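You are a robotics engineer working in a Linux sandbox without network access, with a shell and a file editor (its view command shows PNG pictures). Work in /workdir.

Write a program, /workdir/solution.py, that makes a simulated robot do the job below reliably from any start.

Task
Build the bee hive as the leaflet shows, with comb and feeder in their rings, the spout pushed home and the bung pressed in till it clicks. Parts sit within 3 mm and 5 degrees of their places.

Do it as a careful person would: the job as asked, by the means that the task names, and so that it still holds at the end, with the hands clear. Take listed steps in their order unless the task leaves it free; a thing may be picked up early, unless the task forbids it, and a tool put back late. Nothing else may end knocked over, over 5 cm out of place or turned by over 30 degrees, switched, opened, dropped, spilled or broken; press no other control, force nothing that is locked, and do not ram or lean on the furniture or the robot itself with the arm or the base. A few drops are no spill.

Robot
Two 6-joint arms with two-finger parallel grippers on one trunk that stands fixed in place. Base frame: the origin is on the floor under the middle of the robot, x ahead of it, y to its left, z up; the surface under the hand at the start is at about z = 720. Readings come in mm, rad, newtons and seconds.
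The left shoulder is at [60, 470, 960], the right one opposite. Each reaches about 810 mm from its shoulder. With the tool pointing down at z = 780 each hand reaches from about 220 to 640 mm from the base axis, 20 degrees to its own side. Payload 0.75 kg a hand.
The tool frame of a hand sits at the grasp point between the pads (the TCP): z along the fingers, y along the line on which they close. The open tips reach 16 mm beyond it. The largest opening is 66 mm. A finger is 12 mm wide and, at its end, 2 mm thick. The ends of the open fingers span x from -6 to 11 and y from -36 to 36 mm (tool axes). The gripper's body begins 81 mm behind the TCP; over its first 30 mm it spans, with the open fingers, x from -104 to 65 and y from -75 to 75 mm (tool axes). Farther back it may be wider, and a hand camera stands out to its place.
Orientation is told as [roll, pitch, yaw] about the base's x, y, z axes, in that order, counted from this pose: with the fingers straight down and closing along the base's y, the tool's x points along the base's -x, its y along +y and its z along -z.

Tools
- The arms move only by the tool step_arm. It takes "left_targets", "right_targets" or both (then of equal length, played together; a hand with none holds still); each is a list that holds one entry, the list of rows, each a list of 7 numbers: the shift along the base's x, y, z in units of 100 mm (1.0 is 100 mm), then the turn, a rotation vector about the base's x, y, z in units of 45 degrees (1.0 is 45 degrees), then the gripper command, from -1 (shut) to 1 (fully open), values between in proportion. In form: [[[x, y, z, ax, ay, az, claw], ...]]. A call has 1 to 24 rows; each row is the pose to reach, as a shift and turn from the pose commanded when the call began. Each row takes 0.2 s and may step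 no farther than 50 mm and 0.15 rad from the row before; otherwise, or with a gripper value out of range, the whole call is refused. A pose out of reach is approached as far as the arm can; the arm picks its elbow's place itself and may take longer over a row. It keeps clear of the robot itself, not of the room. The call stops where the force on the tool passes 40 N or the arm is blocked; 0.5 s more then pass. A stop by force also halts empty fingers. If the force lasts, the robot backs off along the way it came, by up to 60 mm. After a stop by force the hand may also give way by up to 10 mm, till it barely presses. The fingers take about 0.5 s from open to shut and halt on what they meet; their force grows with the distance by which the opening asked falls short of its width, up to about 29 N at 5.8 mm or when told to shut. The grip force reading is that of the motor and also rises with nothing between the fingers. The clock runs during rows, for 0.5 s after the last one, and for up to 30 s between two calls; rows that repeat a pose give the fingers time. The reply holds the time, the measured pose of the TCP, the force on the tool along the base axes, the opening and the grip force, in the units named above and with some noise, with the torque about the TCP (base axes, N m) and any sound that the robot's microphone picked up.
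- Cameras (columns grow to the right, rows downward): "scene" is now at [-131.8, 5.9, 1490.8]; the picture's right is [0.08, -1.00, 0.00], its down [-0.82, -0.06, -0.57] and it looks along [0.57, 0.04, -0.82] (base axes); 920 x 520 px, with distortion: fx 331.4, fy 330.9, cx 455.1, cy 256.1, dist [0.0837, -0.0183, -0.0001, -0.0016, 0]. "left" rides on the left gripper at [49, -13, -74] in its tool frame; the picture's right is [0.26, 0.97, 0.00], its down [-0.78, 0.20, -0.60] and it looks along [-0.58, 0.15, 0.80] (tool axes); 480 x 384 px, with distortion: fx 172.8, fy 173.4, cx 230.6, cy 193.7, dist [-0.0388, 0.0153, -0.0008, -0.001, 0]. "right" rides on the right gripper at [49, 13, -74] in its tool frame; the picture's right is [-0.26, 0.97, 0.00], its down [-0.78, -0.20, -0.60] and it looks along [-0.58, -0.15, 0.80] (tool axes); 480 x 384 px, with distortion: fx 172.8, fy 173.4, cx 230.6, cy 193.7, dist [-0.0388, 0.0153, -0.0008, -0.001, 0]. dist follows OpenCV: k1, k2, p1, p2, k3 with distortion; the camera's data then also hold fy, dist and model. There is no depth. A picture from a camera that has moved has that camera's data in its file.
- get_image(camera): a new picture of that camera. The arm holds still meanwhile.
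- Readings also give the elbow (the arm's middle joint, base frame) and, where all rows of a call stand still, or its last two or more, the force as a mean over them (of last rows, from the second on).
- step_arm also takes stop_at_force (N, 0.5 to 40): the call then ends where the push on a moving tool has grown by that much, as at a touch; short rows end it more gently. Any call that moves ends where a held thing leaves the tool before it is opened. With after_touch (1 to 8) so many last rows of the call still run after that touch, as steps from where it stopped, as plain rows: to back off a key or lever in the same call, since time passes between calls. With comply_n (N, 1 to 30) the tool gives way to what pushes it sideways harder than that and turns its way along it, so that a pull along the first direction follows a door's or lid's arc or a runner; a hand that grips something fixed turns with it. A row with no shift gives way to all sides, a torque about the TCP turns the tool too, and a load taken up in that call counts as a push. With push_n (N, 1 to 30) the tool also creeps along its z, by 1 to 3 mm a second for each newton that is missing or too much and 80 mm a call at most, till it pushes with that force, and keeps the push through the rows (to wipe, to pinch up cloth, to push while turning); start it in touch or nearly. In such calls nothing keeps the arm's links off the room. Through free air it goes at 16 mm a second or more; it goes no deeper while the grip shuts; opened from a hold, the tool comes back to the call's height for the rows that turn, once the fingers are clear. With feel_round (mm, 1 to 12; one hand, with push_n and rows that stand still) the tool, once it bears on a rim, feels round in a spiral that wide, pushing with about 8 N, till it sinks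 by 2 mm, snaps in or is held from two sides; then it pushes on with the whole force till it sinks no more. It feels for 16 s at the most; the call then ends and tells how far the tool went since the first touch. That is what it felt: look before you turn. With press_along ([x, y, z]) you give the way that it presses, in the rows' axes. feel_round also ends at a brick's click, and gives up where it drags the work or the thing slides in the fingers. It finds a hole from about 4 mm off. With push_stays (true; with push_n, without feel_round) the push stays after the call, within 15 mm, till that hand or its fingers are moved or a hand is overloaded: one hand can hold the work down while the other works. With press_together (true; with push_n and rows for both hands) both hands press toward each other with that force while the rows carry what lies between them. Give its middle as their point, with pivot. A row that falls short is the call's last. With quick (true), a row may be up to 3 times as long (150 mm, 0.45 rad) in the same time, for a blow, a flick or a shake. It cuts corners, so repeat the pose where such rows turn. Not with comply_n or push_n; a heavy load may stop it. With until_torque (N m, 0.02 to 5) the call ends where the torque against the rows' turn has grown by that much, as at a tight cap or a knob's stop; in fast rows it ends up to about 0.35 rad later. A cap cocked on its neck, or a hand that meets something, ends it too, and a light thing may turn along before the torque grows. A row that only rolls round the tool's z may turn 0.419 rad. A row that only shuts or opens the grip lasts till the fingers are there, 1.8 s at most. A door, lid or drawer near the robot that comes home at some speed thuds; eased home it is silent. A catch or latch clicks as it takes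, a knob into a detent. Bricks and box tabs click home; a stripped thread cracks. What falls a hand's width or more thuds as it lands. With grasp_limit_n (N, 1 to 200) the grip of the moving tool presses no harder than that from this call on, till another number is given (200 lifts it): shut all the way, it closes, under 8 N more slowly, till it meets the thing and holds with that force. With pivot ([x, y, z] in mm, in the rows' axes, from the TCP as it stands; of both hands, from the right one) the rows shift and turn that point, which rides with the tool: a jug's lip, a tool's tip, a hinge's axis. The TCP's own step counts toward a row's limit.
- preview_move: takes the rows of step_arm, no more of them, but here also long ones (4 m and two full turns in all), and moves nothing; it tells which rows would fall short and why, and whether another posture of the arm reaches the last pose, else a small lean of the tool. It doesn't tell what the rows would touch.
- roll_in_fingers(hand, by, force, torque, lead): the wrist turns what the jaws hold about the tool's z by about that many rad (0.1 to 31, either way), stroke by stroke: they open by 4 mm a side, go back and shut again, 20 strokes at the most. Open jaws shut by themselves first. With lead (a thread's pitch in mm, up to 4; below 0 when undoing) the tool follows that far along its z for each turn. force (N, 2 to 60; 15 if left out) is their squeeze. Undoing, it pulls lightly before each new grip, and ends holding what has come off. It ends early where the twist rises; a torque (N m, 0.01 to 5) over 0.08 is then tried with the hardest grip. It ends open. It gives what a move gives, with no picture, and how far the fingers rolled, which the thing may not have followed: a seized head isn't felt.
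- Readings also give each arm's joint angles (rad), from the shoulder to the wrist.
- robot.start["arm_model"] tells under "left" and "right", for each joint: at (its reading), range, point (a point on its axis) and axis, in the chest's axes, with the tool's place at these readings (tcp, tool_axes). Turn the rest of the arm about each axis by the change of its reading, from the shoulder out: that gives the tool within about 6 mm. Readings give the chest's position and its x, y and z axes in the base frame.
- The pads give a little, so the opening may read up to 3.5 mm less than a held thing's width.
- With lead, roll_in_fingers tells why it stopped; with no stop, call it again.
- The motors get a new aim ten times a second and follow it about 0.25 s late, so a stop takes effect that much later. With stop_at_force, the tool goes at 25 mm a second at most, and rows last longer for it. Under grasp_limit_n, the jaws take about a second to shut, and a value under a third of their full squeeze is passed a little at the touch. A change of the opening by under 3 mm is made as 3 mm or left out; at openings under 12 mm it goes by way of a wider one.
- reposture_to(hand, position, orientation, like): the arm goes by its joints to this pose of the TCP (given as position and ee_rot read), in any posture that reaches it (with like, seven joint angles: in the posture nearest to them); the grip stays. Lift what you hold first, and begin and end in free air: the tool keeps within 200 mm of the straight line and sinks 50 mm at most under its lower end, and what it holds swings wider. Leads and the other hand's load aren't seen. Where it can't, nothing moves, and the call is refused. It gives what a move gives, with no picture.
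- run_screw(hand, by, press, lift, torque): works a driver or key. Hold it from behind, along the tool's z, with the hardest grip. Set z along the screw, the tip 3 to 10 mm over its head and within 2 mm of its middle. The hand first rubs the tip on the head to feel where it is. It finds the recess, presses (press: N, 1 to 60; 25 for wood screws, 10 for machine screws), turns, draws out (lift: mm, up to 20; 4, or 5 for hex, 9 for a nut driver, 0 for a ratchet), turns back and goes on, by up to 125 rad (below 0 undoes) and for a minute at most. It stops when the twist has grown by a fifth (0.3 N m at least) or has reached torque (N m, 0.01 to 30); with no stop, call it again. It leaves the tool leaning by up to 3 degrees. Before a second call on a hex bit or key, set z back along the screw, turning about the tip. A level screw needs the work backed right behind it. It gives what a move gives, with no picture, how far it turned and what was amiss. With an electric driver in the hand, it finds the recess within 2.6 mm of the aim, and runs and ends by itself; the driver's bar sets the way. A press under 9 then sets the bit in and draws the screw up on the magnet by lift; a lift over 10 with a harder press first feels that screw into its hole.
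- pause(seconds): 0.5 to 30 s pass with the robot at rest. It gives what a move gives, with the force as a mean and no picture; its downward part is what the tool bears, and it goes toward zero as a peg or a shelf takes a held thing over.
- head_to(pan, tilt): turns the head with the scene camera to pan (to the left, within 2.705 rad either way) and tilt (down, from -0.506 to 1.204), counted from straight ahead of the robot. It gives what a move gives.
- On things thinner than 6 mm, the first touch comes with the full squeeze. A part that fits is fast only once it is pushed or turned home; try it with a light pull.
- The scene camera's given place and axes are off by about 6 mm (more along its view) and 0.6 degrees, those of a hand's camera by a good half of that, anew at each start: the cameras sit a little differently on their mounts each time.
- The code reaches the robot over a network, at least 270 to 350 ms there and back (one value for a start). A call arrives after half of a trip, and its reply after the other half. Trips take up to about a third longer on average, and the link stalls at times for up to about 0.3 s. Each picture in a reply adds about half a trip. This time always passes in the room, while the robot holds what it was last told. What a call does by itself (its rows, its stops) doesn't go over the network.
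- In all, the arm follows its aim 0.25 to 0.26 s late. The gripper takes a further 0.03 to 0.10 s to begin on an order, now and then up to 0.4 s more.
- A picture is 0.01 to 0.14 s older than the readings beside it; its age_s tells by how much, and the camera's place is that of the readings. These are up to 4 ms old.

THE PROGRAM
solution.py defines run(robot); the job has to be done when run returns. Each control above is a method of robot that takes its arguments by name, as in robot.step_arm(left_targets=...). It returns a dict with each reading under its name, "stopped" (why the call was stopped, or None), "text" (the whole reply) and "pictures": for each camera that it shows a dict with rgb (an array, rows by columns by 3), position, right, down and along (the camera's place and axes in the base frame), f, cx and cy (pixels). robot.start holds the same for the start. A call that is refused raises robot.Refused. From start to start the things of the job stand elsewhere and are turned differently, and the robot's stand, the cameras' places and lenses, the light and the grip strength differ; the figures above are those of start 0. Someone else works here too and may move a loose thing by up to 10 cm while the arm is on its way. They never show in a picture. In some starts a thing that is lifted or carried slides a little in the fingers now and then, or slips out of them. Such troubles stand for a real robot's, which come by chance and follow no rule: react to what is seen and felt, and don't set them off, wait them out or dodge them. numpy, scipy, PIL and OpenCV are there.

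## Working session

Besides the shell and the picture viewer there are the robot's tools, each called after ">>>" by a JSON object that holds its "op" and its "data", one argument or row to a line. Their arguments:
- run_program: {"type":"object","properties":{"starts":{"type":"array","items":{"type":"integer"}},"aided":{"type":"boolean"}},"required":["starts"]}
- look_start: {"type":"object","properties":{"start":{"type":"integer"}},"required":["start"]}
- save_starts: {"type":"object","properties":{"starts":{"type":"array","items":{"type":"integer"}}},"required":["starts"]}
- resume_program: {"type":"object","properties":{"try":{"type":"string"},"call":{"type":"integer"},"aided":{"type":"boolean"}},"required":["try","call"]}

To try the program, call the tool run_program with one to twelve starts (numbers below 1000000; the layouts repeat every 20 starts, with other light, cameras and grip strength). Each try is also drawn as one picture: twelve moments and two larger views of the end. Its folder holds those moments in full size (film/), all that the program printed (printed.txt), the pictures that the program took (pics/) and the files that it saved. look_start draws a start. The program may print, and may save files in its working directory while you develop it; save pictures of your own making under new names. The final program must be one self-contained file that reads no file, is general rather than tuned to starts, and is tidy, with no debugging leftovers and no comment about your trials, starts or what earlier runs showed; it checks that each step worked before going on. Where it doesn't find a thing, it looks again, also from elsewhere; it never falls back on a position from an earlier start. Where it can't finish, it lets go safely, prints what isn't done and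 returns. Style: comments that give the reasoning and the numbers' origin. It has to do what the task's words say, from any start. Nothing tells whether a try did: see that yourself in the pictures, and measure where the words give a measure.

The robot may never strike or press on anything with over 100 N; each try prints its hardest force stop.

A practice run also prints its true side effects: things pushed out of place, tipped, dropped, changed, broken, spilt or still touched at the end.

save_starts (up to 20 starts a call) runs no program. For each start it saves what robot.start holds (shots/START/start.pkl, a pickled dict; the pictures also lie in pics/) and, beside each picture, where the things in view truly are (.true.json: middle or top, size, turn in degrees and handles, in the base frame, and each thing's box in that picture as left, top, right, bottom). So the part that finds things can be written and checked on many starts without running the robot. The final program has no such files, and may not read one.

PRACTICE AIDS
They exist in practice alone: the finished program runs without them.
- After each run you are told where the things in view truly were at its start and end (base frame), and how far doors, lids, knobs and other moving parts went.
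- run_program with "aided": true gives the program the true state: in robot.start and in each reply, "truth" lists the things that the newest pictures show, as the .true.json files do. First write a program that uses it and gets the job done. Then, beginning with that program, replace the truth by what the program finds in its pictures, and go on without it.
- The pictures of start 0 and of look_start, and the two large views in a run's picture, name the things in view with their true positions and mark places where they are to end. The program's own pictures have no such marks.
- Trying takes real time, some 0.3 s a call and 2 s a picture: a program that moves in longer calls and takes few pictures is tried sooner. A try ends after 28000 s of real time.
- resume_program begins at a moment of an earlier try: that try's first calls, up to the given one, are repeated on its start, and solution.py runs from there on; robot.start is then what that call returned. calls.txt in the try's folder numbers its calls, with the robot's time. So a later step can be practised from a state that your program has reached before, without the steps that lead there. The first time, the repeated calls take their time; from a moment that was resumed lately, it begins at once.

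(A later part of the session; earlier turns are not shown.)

```bash
cd /workdir/dev; python3 mock.py 8 2>&1 | tail -14 | cut -c1-200 & python3 mock.py 16 2>&1 | tail -14 | cut -c1-200; wait; python3 - <<'E'
import json,glob
for f in sorted(glob.glob('/workdir/shots/*/pics/*.true.json')):
    for t in json.load(open(f))['things']:
        if 'mill' in t['name'] or not any(k in t['name'] for k in ('hive','frame','board','comb','feeder','spout','bung')): print(f.split('/')[3],t); break
E
```

```text
16 cpu 19 sim 406 calls 145 pics 82 flo:l20 com:l0 blu:l0 spo:l0 spo:l10 blu:l10 gre:l0 yel:r30 yel:r30 fee:r30 lid:r50 FAIL 10 .parent[name] else grasps(name)[1]; out.append('%s:%s%d'%(name[:3] if 'y
                                                                                                                                                                                                        
  File "/workdir/dev/built.py", line 1646, in reach
    self.travel(side, inverse(side, world.pose(name) @ G @ shift(0, 0, -55)), opening)
    ~~~~~~~~~~~^^^^^^^^^^^^^^^^^^^^^^^^^^^^^^^^^^^^^^^^^^^^^^^^^^^^^^^^^^^^^^^^^^^^^^^
  File "/workdir/dev/built.py", line 1328, in travel
    raise NoWay(f'no clear way for the {side} arm')
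built.NoWay: no clear way for the right arm

8 cpu 25 sim 557 calls 208 pics 106 bun:r0 flo:r10 com:l30 blu:l0 blu:l30 spo:l0 spo:l10 blu:r0 gre:l30 yel:r0 yel:r0 fee:r40 fee:r0 lid:r10 bun:r10 lid:r10 FAIL 11 t.append('%s:%s%d'%(name[:3] if 'ye
                                                                                                                                                                                                        
  File "/workdir/dev/built.py", line 1645, in reach
    self.park(other_side(side))
    ~~~~~~~~~^^^^^^^^^^^^^^^^^^
  File "/workdir/dev/built.py", line 1332, in park
    self.travel(side, inverse(side, PARK[side]))
    ~~~~~~~~~~~^^^^^^^^^^^^^^^^^^^^^^^^^^^^^^^^^
  File "/workdir/dev/built.py", line 1328, in travel
    raise NoWay(f'no clear way for the {side} arm')
built.NoWay: no clear way for the left arm

11 {'name': 'corn mill crank', 'centre': [510.0, -729.0, 905.0], 'handles': [[510.0, -696.0, 850.0]], 'moves': 'turns', 'axis': [0.0, -1.0, 0.0], 'pivot': [510.0, -764.0, 1000.0], 'now': -0.0, 'shut_open': [0.0, 360.0]}
11 {'name': 'corn mill crank', 'centre': [510.0, -729.0, 905.0], 'handles': [[510.0, -696.0, 850.0]], 'moves': 'turns', 'axis': [0.0, -1.0, 0.0], 'pivot': [510.0, -764.0, 1000.0], 'now': -0.0, 'shut_open': [0.0, 360.0], 'box': [-24, 213, 46, 261]}
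11 {'name': 'corn mill crank', 'centre': [510.0, -729.0, 905.0], 'handles': [[510.0, -696.0, 850.0]], 'moves': 'turns', 'axis': [0.0, -1.0, 0.0], 'pivot': [510.0, -764.0, 1000.0], 'now': -0.0, 'shut_open': [0.0, 360.0], 'box': [699, 196, 763, 224]}
13 {'name': 'corn mill crank', 'centre': [460.0, -829.0, 905.0], 'handles': [[460.0, -796.0, 850.0]], 'moves': 'turns', 'axis': [0.0, -1.0, 0.0], 'pivot': [460.0, -864.0, 1000.0], 'now': -0.0, 'shut_open': [0.0, 360.0]}
13 {'name': 'corn mill crank', 'centre': [460.0, -829.0, 905.0], 'handles': [[460.0, -796.0, 850.0]], 'moves': 'turns', 'axis': [0.0, -1.0, 0.0], 'pivot': [460.0, -864.0, 1000.0], 'now': -0.0, 'shut_open': [0.0, 360.0], 'box': [-24, 228, 38, 261]}
13 {'name': 'corn mill crank', 'centre': [460.0, -829.0, 905.0], 'handles': [[460.0, -796.0, 850.0]], 'moves': 'turns', 'axis': [0.0, -1.0, 0.0], 'pivot': [460.0, -864.0, 1000.0], 'now': -0.0, 'shut_open': [0.0, 360.0], 'box': [565, 75, 608, 118]}
18 {'name': 'corn mill crank', 'centre': [460.0, -829.0, 905.0], 'handles': [[460.0, -796.0, 850.0]], 'moves': 'turns', 'axis': [0.0, -1.0, 0.0], 'pivot': [460.0, -864.0, 1000.0], 'now': -0.0, 'shut_open': [0.0, 360.0]}
18 {'name': 'corn mill crank', 'centre': [460.0, -829.0, 905.0], 'handles': [[460.0, -796.0, 850.0]], 'moves': 'turns', 'axis': [0.0, -1.0, 0.0], 'pivot': [460.0, -864.0, 1000.0], 'now': -0.0, 'shut_open': [0.0, 360.0], 'box': [-24, 210, 76, 260]}
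18 {'name': 'corn mill crank', 'centre': [460.0, -829.0, 905.0], 'handles': [[460.0, -796.0, 850.0]], 'moves': 'turns', 'axis': [0.0, -1.0, 0.0], 'pivot': [460.0, -864.0, 1000.0], 'now': -0.0, 'shut_open': [0.0, 360.0], 'box': [662, 73, 739, 133]}
2 {'name': 'corn mill crank', 'centre': [510.0, -729.0, 905.0], 'handles': [[510.0, -696.0, 850.0]], 'moves': 'turns', 'axis': [0.0, -1.0, 0.0], 'pivot': [510.0, -764.0, 1000.0], 'now': -0.0, 'shut_open': [0.0, 360.0]}
2 {'name': 'corn mill crank', 'centre': [510.0, -729.0, 905.0], 'handles': [[510.0, -696.0, 850.0]], 'moves': 'turns', 'axis': [0.0, -1.0, 0.0], 'pivot': [510.0, -764.0, 1000.0], 'now': -0.0, 'shut_open': [0.0, 360.0], 'box': [-26, 243, 38, 299]}
2 {'name': 'corn mill crank', 'centre': [510.0, -729.0, 905.0], 'handles': [[510.0, -696.0, 850.0]], 'moves': 'turns', 'axis': [0.0, -1.0, 0.0], 'pivot': [510.0, -764.0, 1000.0], 'now': -0.0, 'shut_open': [0.0, 360.0], 'box': [753, 156, 862, 205]}
```

```bash
cd /workdir/dev; cat > t.py <<'E'
from ed import *
span('f_rig.py',"                box(0, 1500, right - 35","        room += ","""                box(250, 1500, right - 35, -1500, 0, 900),          # the next table, with a mill's crank
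                box(250, 1500, right - 130, -1500, 0, 1400),        # the mill
                box(250, 1500, left + 250, 1500, 0, 1100)]          # the counter
""")
E
python3 t.py; bash mock.sh | cut -c1-260 | grep -c FAIL; cat o1 o2 | grep -E "^(8|16|0) " | cut -c1-250; python3 mk.py
```

```text
1
0 cpu 21 sim 536 calls 194 pics 102 fee:l0 flo:l10 com:l0 blu:l10 spo:l0 spo:l10 blu:l10 gre:l0 yel:r30 yel:r30 fee:l10 lid:r30 bun:r30 lid:l20
8 cpu 23 sim 543 calls 198 pics 103 bun:r0 flo:r10 com:l30 blu:l30 spo:l0 spo:l10 blu:r0 gre:l30 yel:r0 yel:r0 fee:r40 fee:r0 lid:r10 bun:r10 lid:r10 FAIL 11 no clear way for the left arm
16 cpu 20 sim 525 calls 186 pics 100 flo:l20 com:l0 blu:l0 spo:l0 spo:l10 blu:l10 gre:l0 yel:r30 yel:r30 fee:r30 lid:r50 bun:l30 lid:l10
```

```bash
cd /workdir/dev; cat > k8.py <<'E'
import mock
from mock import *
old=Rig.travel
def tr(self,side,goal,*a):
    try: return old(self,side,goal,*a)
    except NoWay as e:
        print(e)
        for s in SIDES: print(s,self.world.pose(s)[:3,3].round(),self.world.pose(s)[:3,2],self.world.joints(s))
        ob=self.obstacles(side); st=self.world.joints(side)
        print('ends',[self.clearance(side,[q],ob,66) for q in (st,goal)],'floor',self.world.pose('floor')[:3,3])
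        print([round(self.clearance(side,[q],ob,66)) for q in sweep(side,st,goal,42)])
        for rise in (30,60,100): 
            up=straight(side,forward(side,st),raised(side,forward(side,st),rise),42); print(rise,up and [round(self.clearance(side,[q],ob,66)) for q in up+sweep(side,up[-1],goal,42)])
        raise
Rig.travel=tr
go(8)
E
python3 k8.py | cut -c1-250
```

```text
no clear way for the left arm
left [ 295.  -89. 1004.] [ 0.91 -0.07 -0.42] [ 1.47  0.77  0.96 -1.16  1.35 -0.62]
right [ 410.  -99. 1006.] [ 0.13 -0.11 -0.98] [ 0.88  0.56  0.94 -0.18  1.64 -1.57]
ends [np.float64(33.65494050281844), np.float64(65.0)] floor [ 413.79 -101.94  719.04]
[3, -26, -30, -29, -17, -29, -20, 6, 40, 65, 65, 65, 65, 65, 65, 65, 65, 65, 65, 65, 65, 65, 65]
30 [30, -6, -23, -26, -25, -27, -20, -11, 4, 38, 65, 65, 65, 65, 65, 65, 65, 65, 65, 65, 65, 65, 65, 65]
60 [30, 23, -13, -24, -21, -13, -29, -21, -9, 17, 53, 65, 65, 65, 65, 65, 65, 65, 65, 65, 65, 65, 65, 65]
100 [29, 19, 3, -20, -19, -6, -1, -16, -12, 0, 32, 64, 65, 65, 65, 65, 65, 65, 65, 65, 65, 65, 65, 65, 65]
8 cpu 21 sim 543 calls 198 pics 103 bun:r0 flo:r10 com:l30 blu:l30 spo:l0 spo:l10 blu:r0 gre:l30 yel:r0 yel:r0 fee:r40 fee:r0 lid:r10 bun:r10 lid:r10 FAIL 11 no clear way for the left arm
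```

```bash
cd /workdir; ls; wc -l src/*.py; ls runs | tail -20; ls dev
```

```text
dev
pics
runs
shots
solution.py
src
src_022
src_024
start0
   166 src/a_geom.py
   245 src/b_shapes.py
   190 src/c_vision.py
    91 src/d_arm.py
   327 src/e_world.py
   341 src/f_rig.py
   844 src/g_job.py
  2204 total
019_start7
020_start7
021_start7
022_start21
022_start33
022_start45
022_start56
023_start21
024_start22
024_start23
024_start24
024_start25
024_start26
024_start27
024_start28
024_start29
024_start30
024_start31
024_start32
024_start34
bot.py
built.py
c1.py
c2.py
c2.sh
cal007.pkl
comb.pkl
d1.py
d10.py
d2.py
d3.py
d4.py
d5.py
d6.py
d7.py
d8.py
d9.py
e1.py
e1_005_start3.pkl
e1_005_start7.pkl
e2.py
e3.py
ed.py
f1.py
f2.py
f3.py
f4.py
fs.py
g1.pkl
g1.py
g2.pkl
g2.py
g3.py
g4.py
g5.py
g6.py
g7.py
h1.py
h2.py
h3.py
h4.py
i1
i2
k1.py
k2.py
k3.py
k4.py
k5.py
k6.py
k7.py
k8.py
kin.py
lag.pkl
lib.py
m0.png
m1.py
m12.png
m16.png
m2.py
m3.py
m4.png
m4.py
m8.png
mk.py
mock.py
mock.sh
mont.py
n.sh
o1
o2
p2.py
p3.py
p4.py
p5.py
p6.py
plot.py
probe_lib.py
rp.py
s1.py
s2.py
s3.py
show.py
t.py
t2.py
v.png
v2.png
vis0.py
wrap.py
x1.py
x2.py
x3.py
```

```bash
cd /workdir; cat src/f_rig.py
```

```text
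# ---------------------------------------------------------------- moving

STIFFNESS = np.array([120, 190, 190, 90, 90, 60]) * 1e3     # N mm per rad of lag
# N, from the parts' volumes; the small ones are too light to matter.
WEIGHT = {'blue frame': 3.3, 'green frame': 2.8, 'first yellow frame': 2.6,
          'second yellow frame': 2.6, 'lid': 2.2, 'comb': 0.4}
ROOM = 15.0     # mm kept between a travelling hand and everything else
PARK = {side: shift(280, SHOULDER[side][1], 1080) @ DOWN for side in SIDES}


def other_side(side):
    return SIDES[side == 'left']


def strain(q):
    """How awkward a posture is; inf near a joint's stop, the stretched arm or wrist."""
    if q is None or q[2] < 0.62 or q[4] < 0.25:
        return np.inf
    margin = np.minimum(q - JOINT_RANGE[0], JOINT_RANGE[1] - q).min()
    if margin < 0.06:
        return np.inf
    return (2 * max(0, 0.95 - q[2]) + max(0, 0.6 - q[4]) + max(0, q[4] - 1.8)
            + 10 * max(0, 0.16 - margin) + 0.15 * q[3] ** 2 + 0.04 * q[5] ** 2)


def raised(side, T, rise):
    """The pose lifted, and drawn in as far as keeps the wrist within 585 mm."""
    T = shift(0, 0, rise) @ T
    wrist = T[:3, 3] - T[:3, 2] * WRIST_TO_TCP - SHOULDER[side]
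    excess = norm(wrist[:2]) - np.sqrt(max(585 ** 2 - wrist[2] ** 2, 0))
    return shift(*-unit(wrist[:2]) * np.clip(excess, 0, rise), 0) @ T


def distance_apart(A, B):
    """mm between two poses, a rad counting as the 300 mm of a row's limits."""
    x = twist(inv(A) @ B)
    return max(norm(x[:3]), 300 * norm(x[3:]))


def straight(side, A, B, step):
    """Postures along the straight line from A (left out) to B; None if one is out of reach."""
    n = int(np.ceil(distance_apart(A, B) / step + 1e-6))
    path = [inverse(side, between(A, B, k / n)) for k in range(1, n + 1)]
    return None if any(q is None for q in path) else path


def sweep(side, qa, qb, step):
    """Postures from qa (left out) to qb, evenly in the joints, at most step apart."""
    poses = [forward(side, q) for q in np.linspace(qa, qb, 7)]
    longest = 6.2 * max(map(distance_apart, poses, poses[1:]))
    n = int(np.ceil(max(longest, 250 * np.abs(qb - qa).max()) / step + 1e-6))
    return list(np.linspace(qa, qb, n + 1)[1:])


def stroked(side, q, point, stroke):
    """The posture with the wrist turned so that a point of the tool makes a level stroke.

    The wrist has little play, unlike the big joints. A stroke is (x, y, turn about z),
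    the turn counted by its way at a frame's pegs, some 50 mm from the middle.
    """
    J = jacobian(side, q, apply(forward(side, q), point))[[0, 1, 5], 3:] * [[1], [1], [50]]
    return q + np.r_[0, 0, 0, np.linalg.pinv(J, 0.05) @ stroke]


def star(reach):
    """Ten growing strokes, out and back through the middle in ever new directions."""
    return [out * reach * min(1, (k + 2) / 6) * np.array([np.cos(2.4 * k), np.sin(2.4 * k), 0.3 * (k % 3 - 1)])
            for k in range(10) for out in (1, 0)]


class Rig:
    """The robot together with the estimate. Poses and postures here are true ones."""

    def __init__(self, robot):
        self.robot, self.world = robot, World()
        self.asked = dict.fromkeys(SIDES, FULL_OPENING)
        self.aim, self.trim, self.mount, self.clicked = {}, {}, {}, False
        self.take(robot.start)
        self.take_aim()
        for side in SIDES:
            told = Picture(side, robot.start['pictures'][side]).told
            self.mount[side] = inv(forward(side, self.world.q[side])) @ told
            self.world.put(f'{side} camera', side, self.mount[side], spread(3, 0.3))

    def take_aim(self):
        """At the start and after a stop, the robot commands what keeps the arms where they are.

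        aim is the commanded posture, trim the part of the lag that slack() misses.
        """
        for side, q in self.world.q.items():
            self.aim[side], self.trim[side] = q + self.slack(side, q)[0], np.zeros(6)

    def take(self, reply):
        """Takes in a reply. Its tool poses are finer than its joint angles."""
        self.reply = reply
        self.clicked |= any(sound in str(reply.get('heard')) for sound in ('snap', 'click'))
        for side in SIDES:
            roll, pitch, yaw = reply[f'{side}_ee_rot']
            T = pose(rot(Z * yaw) @ rot(Y * pitch) @ rot(X * roll), reply[f'{side}_position'])
            q, coarse = inverse(side, T @ DOWN), np.delete(reply[f'{side}_joint angles'], 2)
            self.world.read(side, coarse if q is None or np.abs(q - coarse).max() > 0.03 else q)
            self.world.opening[side] = reply[f'{side}_opening']

    def picture(self, camera):
        picture = Picture(camera, self.robot.get_image(camera=camera)['pictures'][camera])
        picture.prepare()
        if camera in SIDES:     # the arm may have crept since its last reading
            q = inverse(camera, picture.told @ inv(self.mount[camera]))
            if q is not None and np.abs(q - self.world.q[camera]).max() < 0.05:
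                self.world.read(camera, q)
        return picture

    def held(self, side):
        return next((name for name, parent in self.world.parent.items()
                     if parent == side and name in SHAPES), None)

    # -- clearance

    def obstacles(self, side, leave_out=(), more=()):
        """All that this hand and its load must keep off."""
        (_, right), (back, left) = self.world.area()
        room = [box(-500, 1500, -1500, 1500, 0, TABLE_Z),
                box(-500, 190, -1500, 1500, 0, 840),                # the robot's platform
                box(back + 10, 1500, -1500, 1500, 0, 1000),         # the leaflet
                box(250, 1500, right - 35, -1500, 0, 900),          # the next table, with a mill's crank
                box(250, 1500, right - 130, -1500, 0, 1400),        # the mill
                box(250, 1500, left + 250, 1500, 0, 1100)]          # the counter
        room += [post(*shoulder[:2], 110, 0, 1010) for shoulder in SHOULDER.values()]
        groups = self.world.groups((side, self.held(side), *leave_out))
        return Solids(groups + [(np.eye(4), room)] + list(more))

    def clearance(self, side, path, obstacles, opening=None, load=None):
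        """The least room along a path; load holds further points in the tool's frame."""
        points, extra = hand_points(self.world.opening[side] if opening is None else opening)
        least = np.inf
        for q in path:
            joints, _, T = links(side, q)
            forearm = np.linspace(joints[2], joints[3], 7)
            least = min(least, (obstacles.distance(apply(T, points)) - extra).min(),
                        obstacles.distance(forearm, 120).min() - 45)
            if load is not None:
                least = min(least, obstacles.distance(apply(T, load)).min())
            if least < 0:
                break
        return least

    def load(self, side):
        name = self.held(side)
        return apply(self.world.local[name], SHAPES[name].skin) if name else None

    # -- commands

    def slack(self, side, q):
        """Sag and play of the joints, in rad.

        At rest the command minus the reading is the sag plus or minus the play, by
        the way the joint last moved. Both grow with the weight that a joint bears.
        """
        points, _, T = links(side, q)
        out = (norm(points[3, :2] - SHOULDER[side][:2]) / 550) ** 2
        sag = np.array([0, -5 - 15 * out, -12 - 4 * out, 0, 3, 0]) * 1e-3
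        play = np.array([5.5, 4 + 11 * out, 7, 2.3, 1.5, 3.3]) * 1e-3
        name = self.held(side)
        if name in WEIGHT:
            centre = apply(T @ self.world.local[name], SHAPES[name].centre)
            bend = WEIGHT[name] * jacobian(side, q, centre)[2] / STIFFNESS
            return sag + bend, play + 0.3 * np.abs(bend)
        return sag, play

    def command(self, side, commands, hold=0, **options):
        """Plays commanded postures as rows. A stop or a slip ends it with a Setback."""
        rows = []
        for q in commands:
            rows += sweep(side, rows[-1] if rows else self.aim[side], q, 44)
        rows += rows[-1:] * hold
        claw = 2 * self.asked[side] / FULL_OPENING - 1
        while rows:
            chunk, rows, A = rows[:24], rows[24:], forward(side, self.aim[side])
            poses = [forward(side, q) for q in chunk]
            targets = [np.r_[(T[:3, 3] - A[:3, 3]) / 100,
                             rotvec(T[:3, :3] @ A[:3, :3].T) / (45 * DEG), claw].tolist() for T in poses]
            openings = dict(self.world.opening)
            self.take(self.robot.step_arm(**{f'{side}_targets': [targets]}, **options))
            self.aim[side] = chunk[-1]
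            if self.reply['stopped']:
                self.take_aim()
                raise Setback(f'the {side} arm {self.reply["stopped"]}')
            for hand in SIDES:
                if self.held(hand) and self.world.opening[hand] < openings[hand] - 3.5:
                    raise Setback(f'the {self.held(hand)} slips from the fingers')

    def drive(self, side, path, free=True, hold=0):
        """Follows postures, one a row, each joint's command leading by its sag and play.

        Where nothing can hold the hand back (free), the lag that remains mends the trim.
        Rows count from the robot's own command, so a lag after long moves also mends the aim.
        """
        start = q = self.world.q[side]
        sag, play = self.slack(side, q)
        way = np.clip((self.aim[side] - q - sag - self.trim[side]) / play, -1, 1)
        commands = []
        for target in path - self.world.error(side):
            moves = np.abs(target - q) > 4e-4
            way = np.where(moves, np.sign(target - q), way)
            if not commands:    # all joints take up their play first, to set off together
                commands.append(q + sag + self.trim[side] + way * play)
            self.trim[side] *= np.exp(-np.abs(target - q).max())
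            q = np.where(moves, target, q)
            sag, play = self.slack(side, q)
            commands.append(q + sag + self.trim[side] + way * play)
        self.command(side, commands, hold)
        if distance_apart(forward(side, q), forward(side, self.world.q[side])) > 25:
            raise Setback(f'the {side} arm is held back')
        if free:
            lag = (q - self.world.q[side]) * (q != start)
            self.trim[side] += 0.4 * lag
            self.aim[side] = self.aim[side] - 0.2 * lag * (len(path) > 6)

    def press(self, side, T, force, reach=0):
        """Presses down with the tips, by leading the joints till their springs give that force.

        Under load the hand drifts aside, so 2 N a mm steer it back over the pose T.
        Strokes of the wrist then free what has wedged.
        """
        q, tips = self.world.q[side], 16 * Z
        drift = (apply(self.world.pose(side), tips) - apply(T, tips)) * (1, 1, 0)
        load = -force * Z - np.clip(2 * drift, -5, 5)
        lead = load @ jacobian(side, q, apply(forward(side, q), tips))[:3] / STIFFNESS
        sag, play = self.slack(side, q)
        command = q + sag + lead + np.clip(lead, -play, play)
        rocking = [stroked(side, command, tips, stroke) for stroke in star(reach)[4:12] if reach]
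        self.command(side, [*np.linspace(self.aim[side], command, 4)[1:], *rocking], hold=3)

    def grip(self, side, opening, force=200):
        self.asked[side] = opening
        self.command(side, [self.aim[side]], hold=2, grasp_limit_n=force)

    def slide(self, side, T, step=12, free=True):
        """Moves the tool straight to T, by step mm a row."""
        path = straight(side, self.world.pose(side), T, step)
        if path is None or np.abs(np.diff([self.world.joints(side)] + path, axis=0)).max() > 1:
            raise Setback(f'the {side} arm cannot go straight there')
        self.drive(side, path, free, hold=1)

    def lift(self, side, rise):
        self.slide(side, raised(side, self.world.pose(side), rise))

    def settle(self, side, T, point, tolerance=(0.7, 0.7, 2), axes=np.eye(3)):
        """Brings a point that rides on the tool to where it is with the tool at T.

        The tolerances hold along the given axes. Every move of the three big joints
        ends about a millimetre at random, so as few of them as possible take part,
        and the wrist does the rest at the price of a slight tilt.
        """
        scale = np.r_[tolerance, [0.6 * DEG] * 3]
        turned = np.kron(np.eye(2), axes.T) / scale[:, None]
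        aim = apply(T @ inv(self.world.pose(side)), point)
        on_tool = apply(inv(T), aim)
        for _ in range(3):
            now, q = self.world.pose(side), self.world.joints(side)
            error = turned @ np.r_[aim - apply(now, on_tool), rotvec(T[:3, :3] @ now[:3, :3].T)]
            if np.abs(error).max() < 1:
                return True
            J = turned @ jacobian(side, q, apply(now, on_tool))
            options = []
            for big in itertools.product((False, True), repeat=3):
                used = np.array(big + (True,) * 3)
                step = np.zeros(6)
                step[used] = np.linalg.lstsq(J[:, used], error, rcond=None)[0]
                options.append((norm(error - J @ step) ** 2 + 1.0 * sum(big), step))
            self.drive(side, [q + min(options, key=first)[1]], hold=1)
        return False

    def wiggle(self, side, poses, point, strokes):
        """Makes for the poses while the wrist strokes a point, one stroke to each pose."""
        on_tool, path = apply(inv(self.world.pose(side)), point), [inverse(side, T) for T in poses]
        if any(q is None for q in path):
            raise Setback(f'the {side} arm cannot go there')
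        self.drive(side, [stroked(side, q, on_tool, stroke) for q, stroke in zip(path, strokes)], False, 1)

    def travel(self, side, goal, opening=None):
        """Goes to a posture by the lowest way that keeps clear: up, across and down."""
        if goal is None:
            raise NoWay(f'the {side} arm does not reach so far')
        if opening is not None:
            self.asked[side] = opening
        start, load, obstacles = self.world.joints(side), self.load(side), self.obstacles(side)
        span = self.world.opening[side] if self.held(side) else self.asked[side]
        A, B = forward(side, start), forward(side, goal)
        step = 30 if self.held(side) else 42
        ends = [self.clearance(side, [q], obstacles, span, load) for q in (start, goal)]
        if ends[1] < 2:
            raise NoWay(f'no room for the {side} hand there')
        park = inverse(side, PARK[side])
        for vias, level in itertools.product(([], [park]), (0, 30, 60, 100, 150, 210, 280)):
            rises = [max(0, min(A[2, 3], B[2, 3]) + level - T[2, 3]) for T in (A, B)]
            up, down = (straight(side, T, raised(side, T, rise), step) if rise else []
                        for T, rise in zip((A, B), rises))
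            if up is None or down is None:
                continue
            up, down = [start] + up, down[::-1] + [goal]
            if max(np.abs(np.diff(leg, axis=0)).max(initial=0) for leg in (up, down)) > 0.6:
                continue
            stops = [up[-1], *vias, down[0]]
            across = [q for a, b in zip(stops, stops[1:]) for q in sweep(side, a, b, step)]
            if (self.clearance(side, across, obstacles, span, load) >= min(ROOM, max(ends) - 2, level + min(ends) - 2)
                    and all(self.clearance(side, leg, obstacles, span, load) >= min(ROOM, end - 2)
                            for leg, end in zip((up, down), ends))):
                return self.drive(side, up[1:] + across + down[1:], hold=1)
        raise NoWay(f'no clear way for the {side} arm')

    def park(self, side):
        if distance_apart(self.world.pose(side), PARK[side]) > 60:
            self.travel(side, inverse(side, PARK[side]))

    def viewpoint(self, side, target, distances, azimuths, elevations, cost, more=(), room=25):
        """A free posture whose camera has the target in sight, clear of the fingers.

        The azimuths are those of the camera as seen from the target. cost(q, azimuth)
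        adds the caller's wishes; more holds groups that will stand in the way.
        """
        mount = self.world.local[f'{side} camera']
        look = mount[:3, :3] @ unit(np.array([0, -0.4, 1]))     # the picture's upper half
        options = []
        for (i, distance), azimuth, (k, elevation) in itertools.product(
                enumerate(distances), azimuths, enumerate(elevations)):
            out = (turn(Z, azimuth) @ turn(Y, -elevation))[:3, 0]
            eye = target + distance * out
            for roll in range(0, 360, 20):
                R = rot(out * roll * DEG) @ aligning(look, -out)
                q = inverse(side, pose(R, eye - R @ mount[:3, 3]))
                if strain(q) < np.inf:
                    options.append((strain(q) + cost(q, azimuth) + 0.4 * (i + k), q, eye))
        obstacles, between_us = self.obstacles(side, more=more), self.obstacles(side)
        for _, q, eye in sorted(options, key=first):
            if (not between_us.hide((target + 0.35 * (eye - target))[None], eye)[0]
                    and self.clearance(side, [q], obstacles, FULL_OPENING) >= room):
                return q
        return None
```

```bash
cd /workdir; sed -n 1,420p src/g_job.py
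```

```text
# ---------------------------------------------------------------- the job

# On what and where each part belongs, in the leaflet's order. The frames are 60,
# 45, 40 and 40 high, and a honey frame's bottom is 5 thick. Every part goes in
# along its own -z.
SEATS = {
    'comb': ('floor', shift(0, 0, FLOOR_H)),
    'blue frame': ('floor', shift(0, 0, FLOOR_H)),
    'spout': ('blue frame', shift(0, SPOUT_SHANK - HALF, HOLE_Z) @ turn(X, 90) @ turn(Z, 90)),
    'green frame': ('blue frame', shift(0, 0, 60)),
    'first yellow frame': ('green frame', shift(0, 0, 45)),
    'second yellow frame': ('first yellow frame', shift(0, 0, 40)),
    'feeder': ('second yellow frame', shift(0, 0, 5)),
    'lid': ('second yellow frame', shift(0, 0, 40)),
    'bung': ('lid', shift(0, 0, LID_H - BUNG_SHANK)),
}
# How far before its seat a part first meets the ring, the pegs or the hole.
GUIDE = dict.fromkeys(SEATS, PEG_H) | {'comb': 5, 'feeder': 4, 'spout': SPOUT_SHANK, 'bung': BUNG_SHANK}
# From how far before its seat it is brought straight in, clear of the comb and the walls.
BEFORE = {name: GUIDE[name] + 19 for name in SEATS} | {'blue frame': 45, 'feeder': 55}
LEANS = range(-50, 51, 10)
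AROUND = range(0, 360, 20)
ATTEMPTS = 6
FOUND = 0.2     # the least search score that is worth a closer look


def grasp(point, azimuth, lean):
    """The tool's pose with its pads at this point.

    It leans about the line on which the fingers close, so the pads stay upright.
    """
    return shift(*point) @ turn(Z, azimuth) @ turn(Y, lean) @ DOWN @ inv(PAD)


def tiptoe(point, azimuth, lean):
    """Like grasp(), with the fingertips' lowest spot at the point."""
    corner = FINGER[-1, 1] * np.clip(lean / 20, -1, 1)
    return shift(0, 0, FINGER[-1, 1] * abs(np.sin(lean * DEG)) - corner * np.sin(lean * DEG)) @ \
        grasp(point, azimuth, lean) @ shift(corner, 0, -8)


def grasps(name):
    """The ways to hold a part, in its own frame, and its width between the pads."""
    if name == 'lid':       # by a batten, the tips 2.5 mm over the plate
        return [grasp((0, y, LID_H + 10.5), azimuth, lean)
                for y in (-49.3, 49.3) for azimuth in (0, 180) for lean in LEANS], 18
    if name == 'floor':     # across its ring, only to drag it
        return [tiptoe((0, 0, FLOOR_H), azimuth, lean) for azimuth in AROUND for lean in LEANS[1:-1]], 62
    if name == 'spout':     # from behind by its rear half, leaving the shank free
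        return [inv(IN_CHOCKS) @ grasp((-15, 0, 12), azimuth, sign * lean)
                for azimuth, sign in ((0, -1), (180, 1)) for lean in range(10, 51, 10)], 22
    if SHAPES[name].round:
        # So high that the tips stay clear of the rings and the lid.
        z, width = {'comb': (17.5, 48), 'feeder': (19, 33), 'bung': (25, 27.6)}[name]
        return [grasp((0, 0, z), azimuth, lean) for azimuth in AROUND for lean in LEANS], width
    # By a wall; a peg fits between the pads. Leaning far, the hand moves off the next wall.
    z = SHAPES[name].edges[:, 2].max() - PEG_H - 17
    return [turn(Z, wall) @ shift(0, -PEG_X, z) @ turn(Z, azimuth)
            @ grasp((-0.5 * (lean - np.clip(lean, -30, 30)), 0, 0), 0, lean)
            for wall in (0, 90, 180, 270) for azimuth in (0, 180) for lean in LEANS], HALF - INNER


def alike(name, T):
    """The poses in which a part is as well placed as in T."""
    if name in ('blue frame', 'floor'):
        return [T]
    return [T @ turn(Z, angle) for angle in (AROUND if SHAPES[name].round else (0, 180))]


def nearest(name, T, goal):
    """The goal turned about its axis as near to the pose T as serves equally well."""
    if SHAPES[name].round:
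        return goal @ turn(Z, heading((inv(goal) @ T)[:3, 0]))
    return max(alike(name, goal), key=lambda G: G[:3, 0] @ T[:3, 0])


def miss(name, T, goal):
    """The offset along the goal's axes and the degrees by which a part misses it."""
    D = inv(nearest(name, T, goal)) @ T
    return (inv(goal) @ T)[:3, 3], norm(rotvec(D[:3, :3])) / DEG


class Job(Rig):

    def __init__(self, robot):
        super().__init__(robot)
        self.built = []
        self.inspected = set()      # loose parts seen from near by since they last moved
        self.source = {}            # where each part was last picked up; only these may have fallen
        self.chocks = self.drawn = None     # the spout's pose in its chocks, and drawn back from them
        self.views = 0

    # -- finding the parts

    def loose(self):
        return [name for name in self.world.parts() if name not in BOARDS and not self.world.parent[name]]

    def lay_out(self, name, T):
        self.world.put(name, None, T, spread(5, 4))
        self.world.slip(name, 11)
        self.inspected.discard(name)

    def overview(self):
        """Parks the arms and brings the layout up to date from the scene camera."""
        world = self.world
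        for side in SIDES:
            self.park(side)
        picture = self.picture('scene')
        if 'scene camera' not in world.local:
            world.put('scene camera', None, picture.told, spread(6, 0.6))
        new = []
        for name in SHAPES:
            if world.parent.get(name) or (name == 'floor' and self.built):
                continue
            score = 0
            if name in world.local:
                sight, T = world.sight(picture, name), world.relative('scene camera', name)[0]
                score = sight.match(T, 2)[0]
                if score > 2 * FOUND or sight.edges(T)[1] < 0.6 or name in BOARDS or world.aloft(name):
                    continue
            found = world.search(picture, name)
            if found and found[0][0] > max(FOUND, 1.5 * score):
                self.lay_out(name, found[0][1])
                new.append(name)
        for name in new:
            world.stand(name)
            world.track(picture, name)

    def spot(self, picture, name, untwin=False):
        """Finds a loose part in a hand's picture, also if it has been moved."""
        world = self.world
        if name != 'floor' and world.aloft(name):
            self.see_hive(picture, (1, 5))
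        if world.track(picture, name, untwin):
            return True
        for score, T in world.search(picture, name, [(world.pose(name)[:3, 3], 130)], name in self.source)[:3]:
            before = copy.deepcopy(world.__dict__)
            self.lay_out(name, T)
            world.stand(name)
            if score > FOUND and world.track(picture, name, True):
                return True
            world.__dict__ = before
        return False

    def inspect(self, name, side):
        """Looks at a part from near by, at the blue frame from its front or back; tells whether it is there."""
        world, shape = self.world, SHAPES[name]
        for _ in range(4):
            T = world.pose(name)
            azimuths, elevations = range(0, 360, 30), (60, 75, 45)
            if name == 'blue frame':
                azimuths = [heading(T[:3, 0]) + a + b for a in (-90, 90) for b in (-35, 0, 35)]
                elevations = (50, 40)
            # Rolling the wrist from view to view sets its errors apart from the camera's.
            self.views += 1
            roll, twirl = (0, 1.3, -1.3)[self.views % 3], (0.5, -0.5)[self.views % 2]
            q = self.viewpoint(side, apply(T, shape.centre), np.array([130, 165, 210]) + shape.radius,
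                               azimuths, elevations,
                               lambda q, _: 0.4 * abs(q[5] - roll) + 0.5 * abs(q[3] - twirl),
                               room=25 + 3 * np.sqrt(world.doubt(None, side)[:3, :3].trace() / 3))
            if q is None:
                return False
            self.travel(side, q, FULL_OPENING)
            if not self.spot(self.picture(side), name, untwin=True):
                return False
            D = inv(T) @ world.pose(name)
            if norm(D[:3, 3]) < 40 and (name != 'blue frame' or abs(D[0, 0]) > 0.8):
                self.inspected.add(name)
                return True
        return False

    def nearer_side(self, name):
        middle = np.mean(self.world.area(), 0)[1]
        return 'left' if self.world.pose(name)[1, 3] > middle else 'right'

    def inspect_anyhow(self, name):
        side = self.nearer_side(name)
        for side in (side, other_side(side)):
            self.park(other_side(side))
            if self.inspect(name, side):
                return True
        return False

    def wide_views(self):
        """Pictures of the whole table: from the head, then from each hand at two places."""
        for side in SIDES:
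            self.park(side)
        yield self.picture('scene')
        low, high = self.world.area()
        for side, share in zip(np.repeat(SIDES, 2), (0.85, 0.6, 0.15, 0.4)):
            self.park(other_side(side))
            target = np.r_[low + (0.5, share) * (high - low), TABLE_Z]
            q = self.viewpoint(side, target, (330, 400), AROUND, (75, 60), lambda *_: 0)
            if q is not None:
                self.travel(side, q, FULL_OPENING)
                yield self.picture(side)

    def make_sure_of(self, name):
        """Sees a part from near by. If it isn't where it seemed, searches the table for it."""
        world = self.world
        if name in self.inspected or (name in world.local and self.inspect_anyhow(name)):
            return
        world.forget(name)
        for picture in self.wide_views():
            for score, T in world.search(picture, name, fallen=name in self.source)[:1]:
                if score > FOUND:
                    self.lay_out(name, T)
                    world.stand(name)
                    if self.inspect_anyhow(name):
                        return
                    world.forget(name)
        raise Setback(f'the {name} is nowhere to be seen')

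    def survey(self):
        """Finds all parts. Seeing each from near by also calibrates the arms."""
        if not all(board in self.world.local for board in BOARDS):
            raise Setback('the two boards are not to be seen')
        for side in SIDES:
            for name in self.loose():
                if name == 'floor' or (self.nearer_side(name) == side and name not in self.inspected):
                    self.inspect(name, side)
            self.park(side)
        for name in ('floor', *SEATS):
            self.make_sure_of(name)
        self.chocks = self.world.pose('spout')

    def see_hive(self, picture, slides=(0,)):
        """Fits the hive's top parts that show well; tells whether any did."""
        world = self.world
        names = [name for name in ['floor'] + self.built if not SHAPES[name].round][::-1][:3]
        shown = [name for name in names if len(world.sight(picture, name).edges(
            world.relative(f'{picture.camera} camera', name)[0])[0]) > 20]
        return world.follow(picture, shown, 'floor', slides)

    def find_hive(self, side):
        """Measures the hive anew with a hand that has a clear view. A touch may have shoved it."""
        if not self.see_hive(self.picture(side), (1, 5, 15, 30)):
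            raise Setback('the hive is not where it was')

    def see(self, side, name):
        """Fits the hive and a part on it or on its way there; tells whether the part showed."""
        picture = self.picture(side)
        self.see_hive(picture)
        return self.world.follow(picture, [name], name, (0, 4, 8))

    # -- taking hold

    def plan(self, name, ways, goals=(), rise=0, ignore=(), here=None):
        """The hand and grasp that serve best both where the part is and at one of the goals."""
        here, (choices, width) = self.world.pose(name) if here is None else here, ways
        options = []
        for side, (index, G) in itertools.product(SIDES, enumerate(choices)):
            T = here @ G
            take = [inverse(side, T @ shift(0, 0, -back)) for back in (0, 25, 55)]
            cost = max(map(strain, take)) + 1.5 * (1 + T[2, 2])
            for goal in (goals or [here]) if cost < np.inf else ():
                give = [inverse(side, goal @ shift(0, 0, z) @ G) for z in (0, rise)]
                options.append((cost + max(map(strain, give)), side, index, take, give, goal))
        obstacles = {side: self.obstacles(side, [name, *ignore, *SIDES]) for side in SIDES}
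        itself = Solids([(here, SHAPES[name].solids)])
        good, room_here, opening = [], {}, min(width + 20, FULL_OPENING)
        for cost, side, index, take, give, goal in sorted(options, key=first):
            if cost == np.inf or (good and cost > min(good, key=first)[0]):
                break
            if (side, index) not in room_here:
                room_here[side, index] = min(self.clearance(side, take, obstacles[side], opening),
                                             self.clearance(side, take[:1], itself, opening) + 4)
            room = room_here[side, index]
            if room > 3:
                room = min(room, self.clearance(side, give, obstacles[side], min(width + 12, opening)))
            if room > 3:
                good.append((cost + 0.1 * max(0, 9 - room), side, choices[index], goal))
        if not good:
            raise Setback(f'no way to grasp the {name}')
        return min(good, key=first)[1:]

    def feasible(self, *arguments, **options):
        try:
            return bool(self.plan(*arguments, **options))
        except Setback:
            return False

    def reach(self, side, name, G, opening, near=24, tolerance=1.5):
        """Brings the hand to so near before the grasp G, looking at the part last thing."""
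        world = self.world
        self.park(other_side(side))
        self.travel(side, inverse(side, world.pose(name) @ G @ shift(0, 0, -55)), opening)
        planned, seen = world.pose(name) @ G, True
        if world.parent[name]:
            self.find_hive(side)
        else:
            world.slip(name, 1)
            seen = self.spot(self.picture(side), name)
        T = world.pose(name) @ G
        if not seen or distance_apart(T, planned) > 25:
            raise Setback(f'the {name} is not where it was')
        self.slide(side, T @ shift(0, 0, -near))
        self.settle(side, T @ shift(0, 0, -near), world.pose(side)[:3, 3], (tolerance, tolerance, 2.5))
        return T

    def shut(self, side, name, width, force=200):
        self.source[name] = self.world.pose(name)
        self.grip(side, 0, force)
        if not width - 5 < self.world.opening[side] < width + 3:
            self.world.loosen(name, spread(5, 3))
            self.drawn = None
            raise Setback(f'the fingers missed the {name}')

    def pick(self, side, name, G):
        world, width = self.world, grasps(name)[1]
        T = self.reach(side, name, G, min(width + 20, FULL_OPENING))
        self.slide(side, T, 8)
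        self.settle(side, T, world.pose(side)[:3, 3], (1.2, 1.2, 1.5))
        self.shut(side, name, width)
        world.pinch(name, side, G)
        self.lift(side, 25)

    def let_go(self, side, name, parent, rise=35):
        self.grip(side, min(grasps(name)[1] + 12, FULL_OPENING))
        self.world.attach(name, parent, spread(2, 2))
        self.lift(side, rise)

    def tool_for(self, name, goal):
        """The tool's pose that puts the held part at the goal."""
        T = self.world.pose(name)
        if T[:3, 0] @ goal[:3, 0] > 0.97:       # a round part needn't be turned the last bit
            goal = nearest(name, T, goal)
        return goal @ inv(self.world.local[name])

    def set_down(self, side, name, goal):
        world = self.world
        self.travel(side, inverse(side, shift(0, 0, 25) @ self.tool_for(name, goal)))
        world.follow(self.picture(side), [name], name, (2, 4, 8))
        T = self.tool_for(name, goal)
        self.slide(side, shift(0, 0, 8) @ T)
        self.slide(side, shift(0, 0, -1.5) @ T, 4, free=False)
        self.let_go(side, name, None)
        world.loosen(name, spread(2, 2))
        world.stand(name)
        self.inspected.discard(name)

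    def free_places(self, name, keep_off):
        """A few poses on level ground near the site, away from the other parts and these points."""
        world, shape, site = self.world, SHAPES[name], self.site()[:3, 3]
        rest, groups = shape.rests[0], world.groups((name, *BOARDS, *SIDES))
        groups += [(world.pose(board), SHAPES[board].solids[1:]) for board in BOARDS]
        groups += [(shift(*point), [post(0, 0, 115, 0, 40)]) for point in keep_off]
        groups.append((self.chocks, [post(0, 0, 35, 0, 110)]))      # room to grasp the spout from behind
        others, size = Solids(groups), norm(apply(rest, shape.skin)[:, :2]).max()
        low, high = world.area()
        spots = []
        for point in grid(*map(np.arange, low + (45 + size, 130), high - (110, 130), (15, 15)), [0]):
            room = others.distance(point[None] + (TABLE_Z + 24) * Z, 200)[0] - size
            heights = {world.ground(name, shift(*point + 12 * np.array([x, y, 0])) @ rest)
                       for x in (-1, 1) for y in (-1, 1) if room > 8}
            if len(heights) == 1 and None not in heights:
                point[2] = heights.pop()
                spots.append((norm(point - site) - 4 * min(room, 55), shift(*point)))
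        chosen = []
        for _, F in sorted(spots, key=first):
            if all(norm(F[:3, 3] - other[:3, 3]) > 60 for other in chosen):
                chosen.append(F)
        return [F @ turn(Z, angle) @ rest for F in chosen[:6] for angle in AROUND[::2]]

    def relocate(self, name, goals):
        if not goals:
            raise Setback(f'no better place for the {name}')
        side, G, goal = self.plan(name, grasps(name), goals, 25)
        self.pick(side, name, G)
        self.set_down(side, name, goal)

    def make_room(self, name, ways):
        """Sets a part's nearest neighbours aside while they leave no way to grasp it."""
        world, here = self.world, self.world.pose(name)[:3, 3]
        others = set(self.loose()) - {name, 'floor', 'spout'}
        for other in sorted(others, key=lambda other: norm(world.pose(other)[:3, 3] - here))[:2]:
            if not self.feasible(name, ways) and self.feasible(name, ways, ignore=others):
                self.make_sure_of(other)
                self.relocate(other, self.free_places(other, [here, world.pose('floor')[:3, 3]]))

    def make_handy(self, name, goals, rise):
        """Plans a part's way to one of the goals. If no grasp serves both ends, it first
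        turns the part where it stands or sets it down elsewhere."""
        world, ways = self.world, grasps(name)
        self.make_room(name, ways)
        with contextlib.suppress(Setback):
            return self.plan(name, ways, goals, rise)
        if SHAPES[name].round or world.aloft(name):
            places = self.free_places(name, [world.pose('floor')[:3, 3]])
        else:
            places = [world.pose(name) @ turn(Z, angle) for angle in (90, 180, 270)]
            places = [T for T in places if self.feasible(name, ways, goals, rise, here=T)]
        self.relocate(name, places)
        self.make_sure_of(name)
        return self.plan(name, ways, goals, rise)

    # -- the floor

    def site(self):
        """Where the floor is to lie: between the boards, near the table's front edge.

        There both arms reach the top of the hive. The entrance faces the left
        shoulder, so that this arm pushes the spout straight away from itself.
        """
        centre = np.mean([self.world.pose(board)[:3, 3] for board in BOARDS], 0) - 80 * X
        return shift(*centre[:2], TABLE_Z) @ turn(Z, heading(SHOULDER['left'] - centre) + 90)

    def clear_site(self):
        """Sets the small parts aside that lie in the floor's way or next to the site."""
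        site = self.site()
        way = np.linspace(apply(self.world.pose('floor'), SHAPES['floor'].centre), site[:3, 3], 8)
        keep_off = np.vstack([way, apply(site, -45 * Y)])
        for name in ('feeder', 'bung', 'comb'):
            if norm(keep_off - self.world.pose(name)[:3, 3]).min() < 112 + SHAPES[name].radius:
                self.make_sure_of(name)
                self.relocate(name, self.free_places(name, keep_off))

    def plan_drag(self, goal):
        """The hand, grasp and course that bring the floor nearest to the goal."""
        world, shape = self.world, SHAPES['floor']
```

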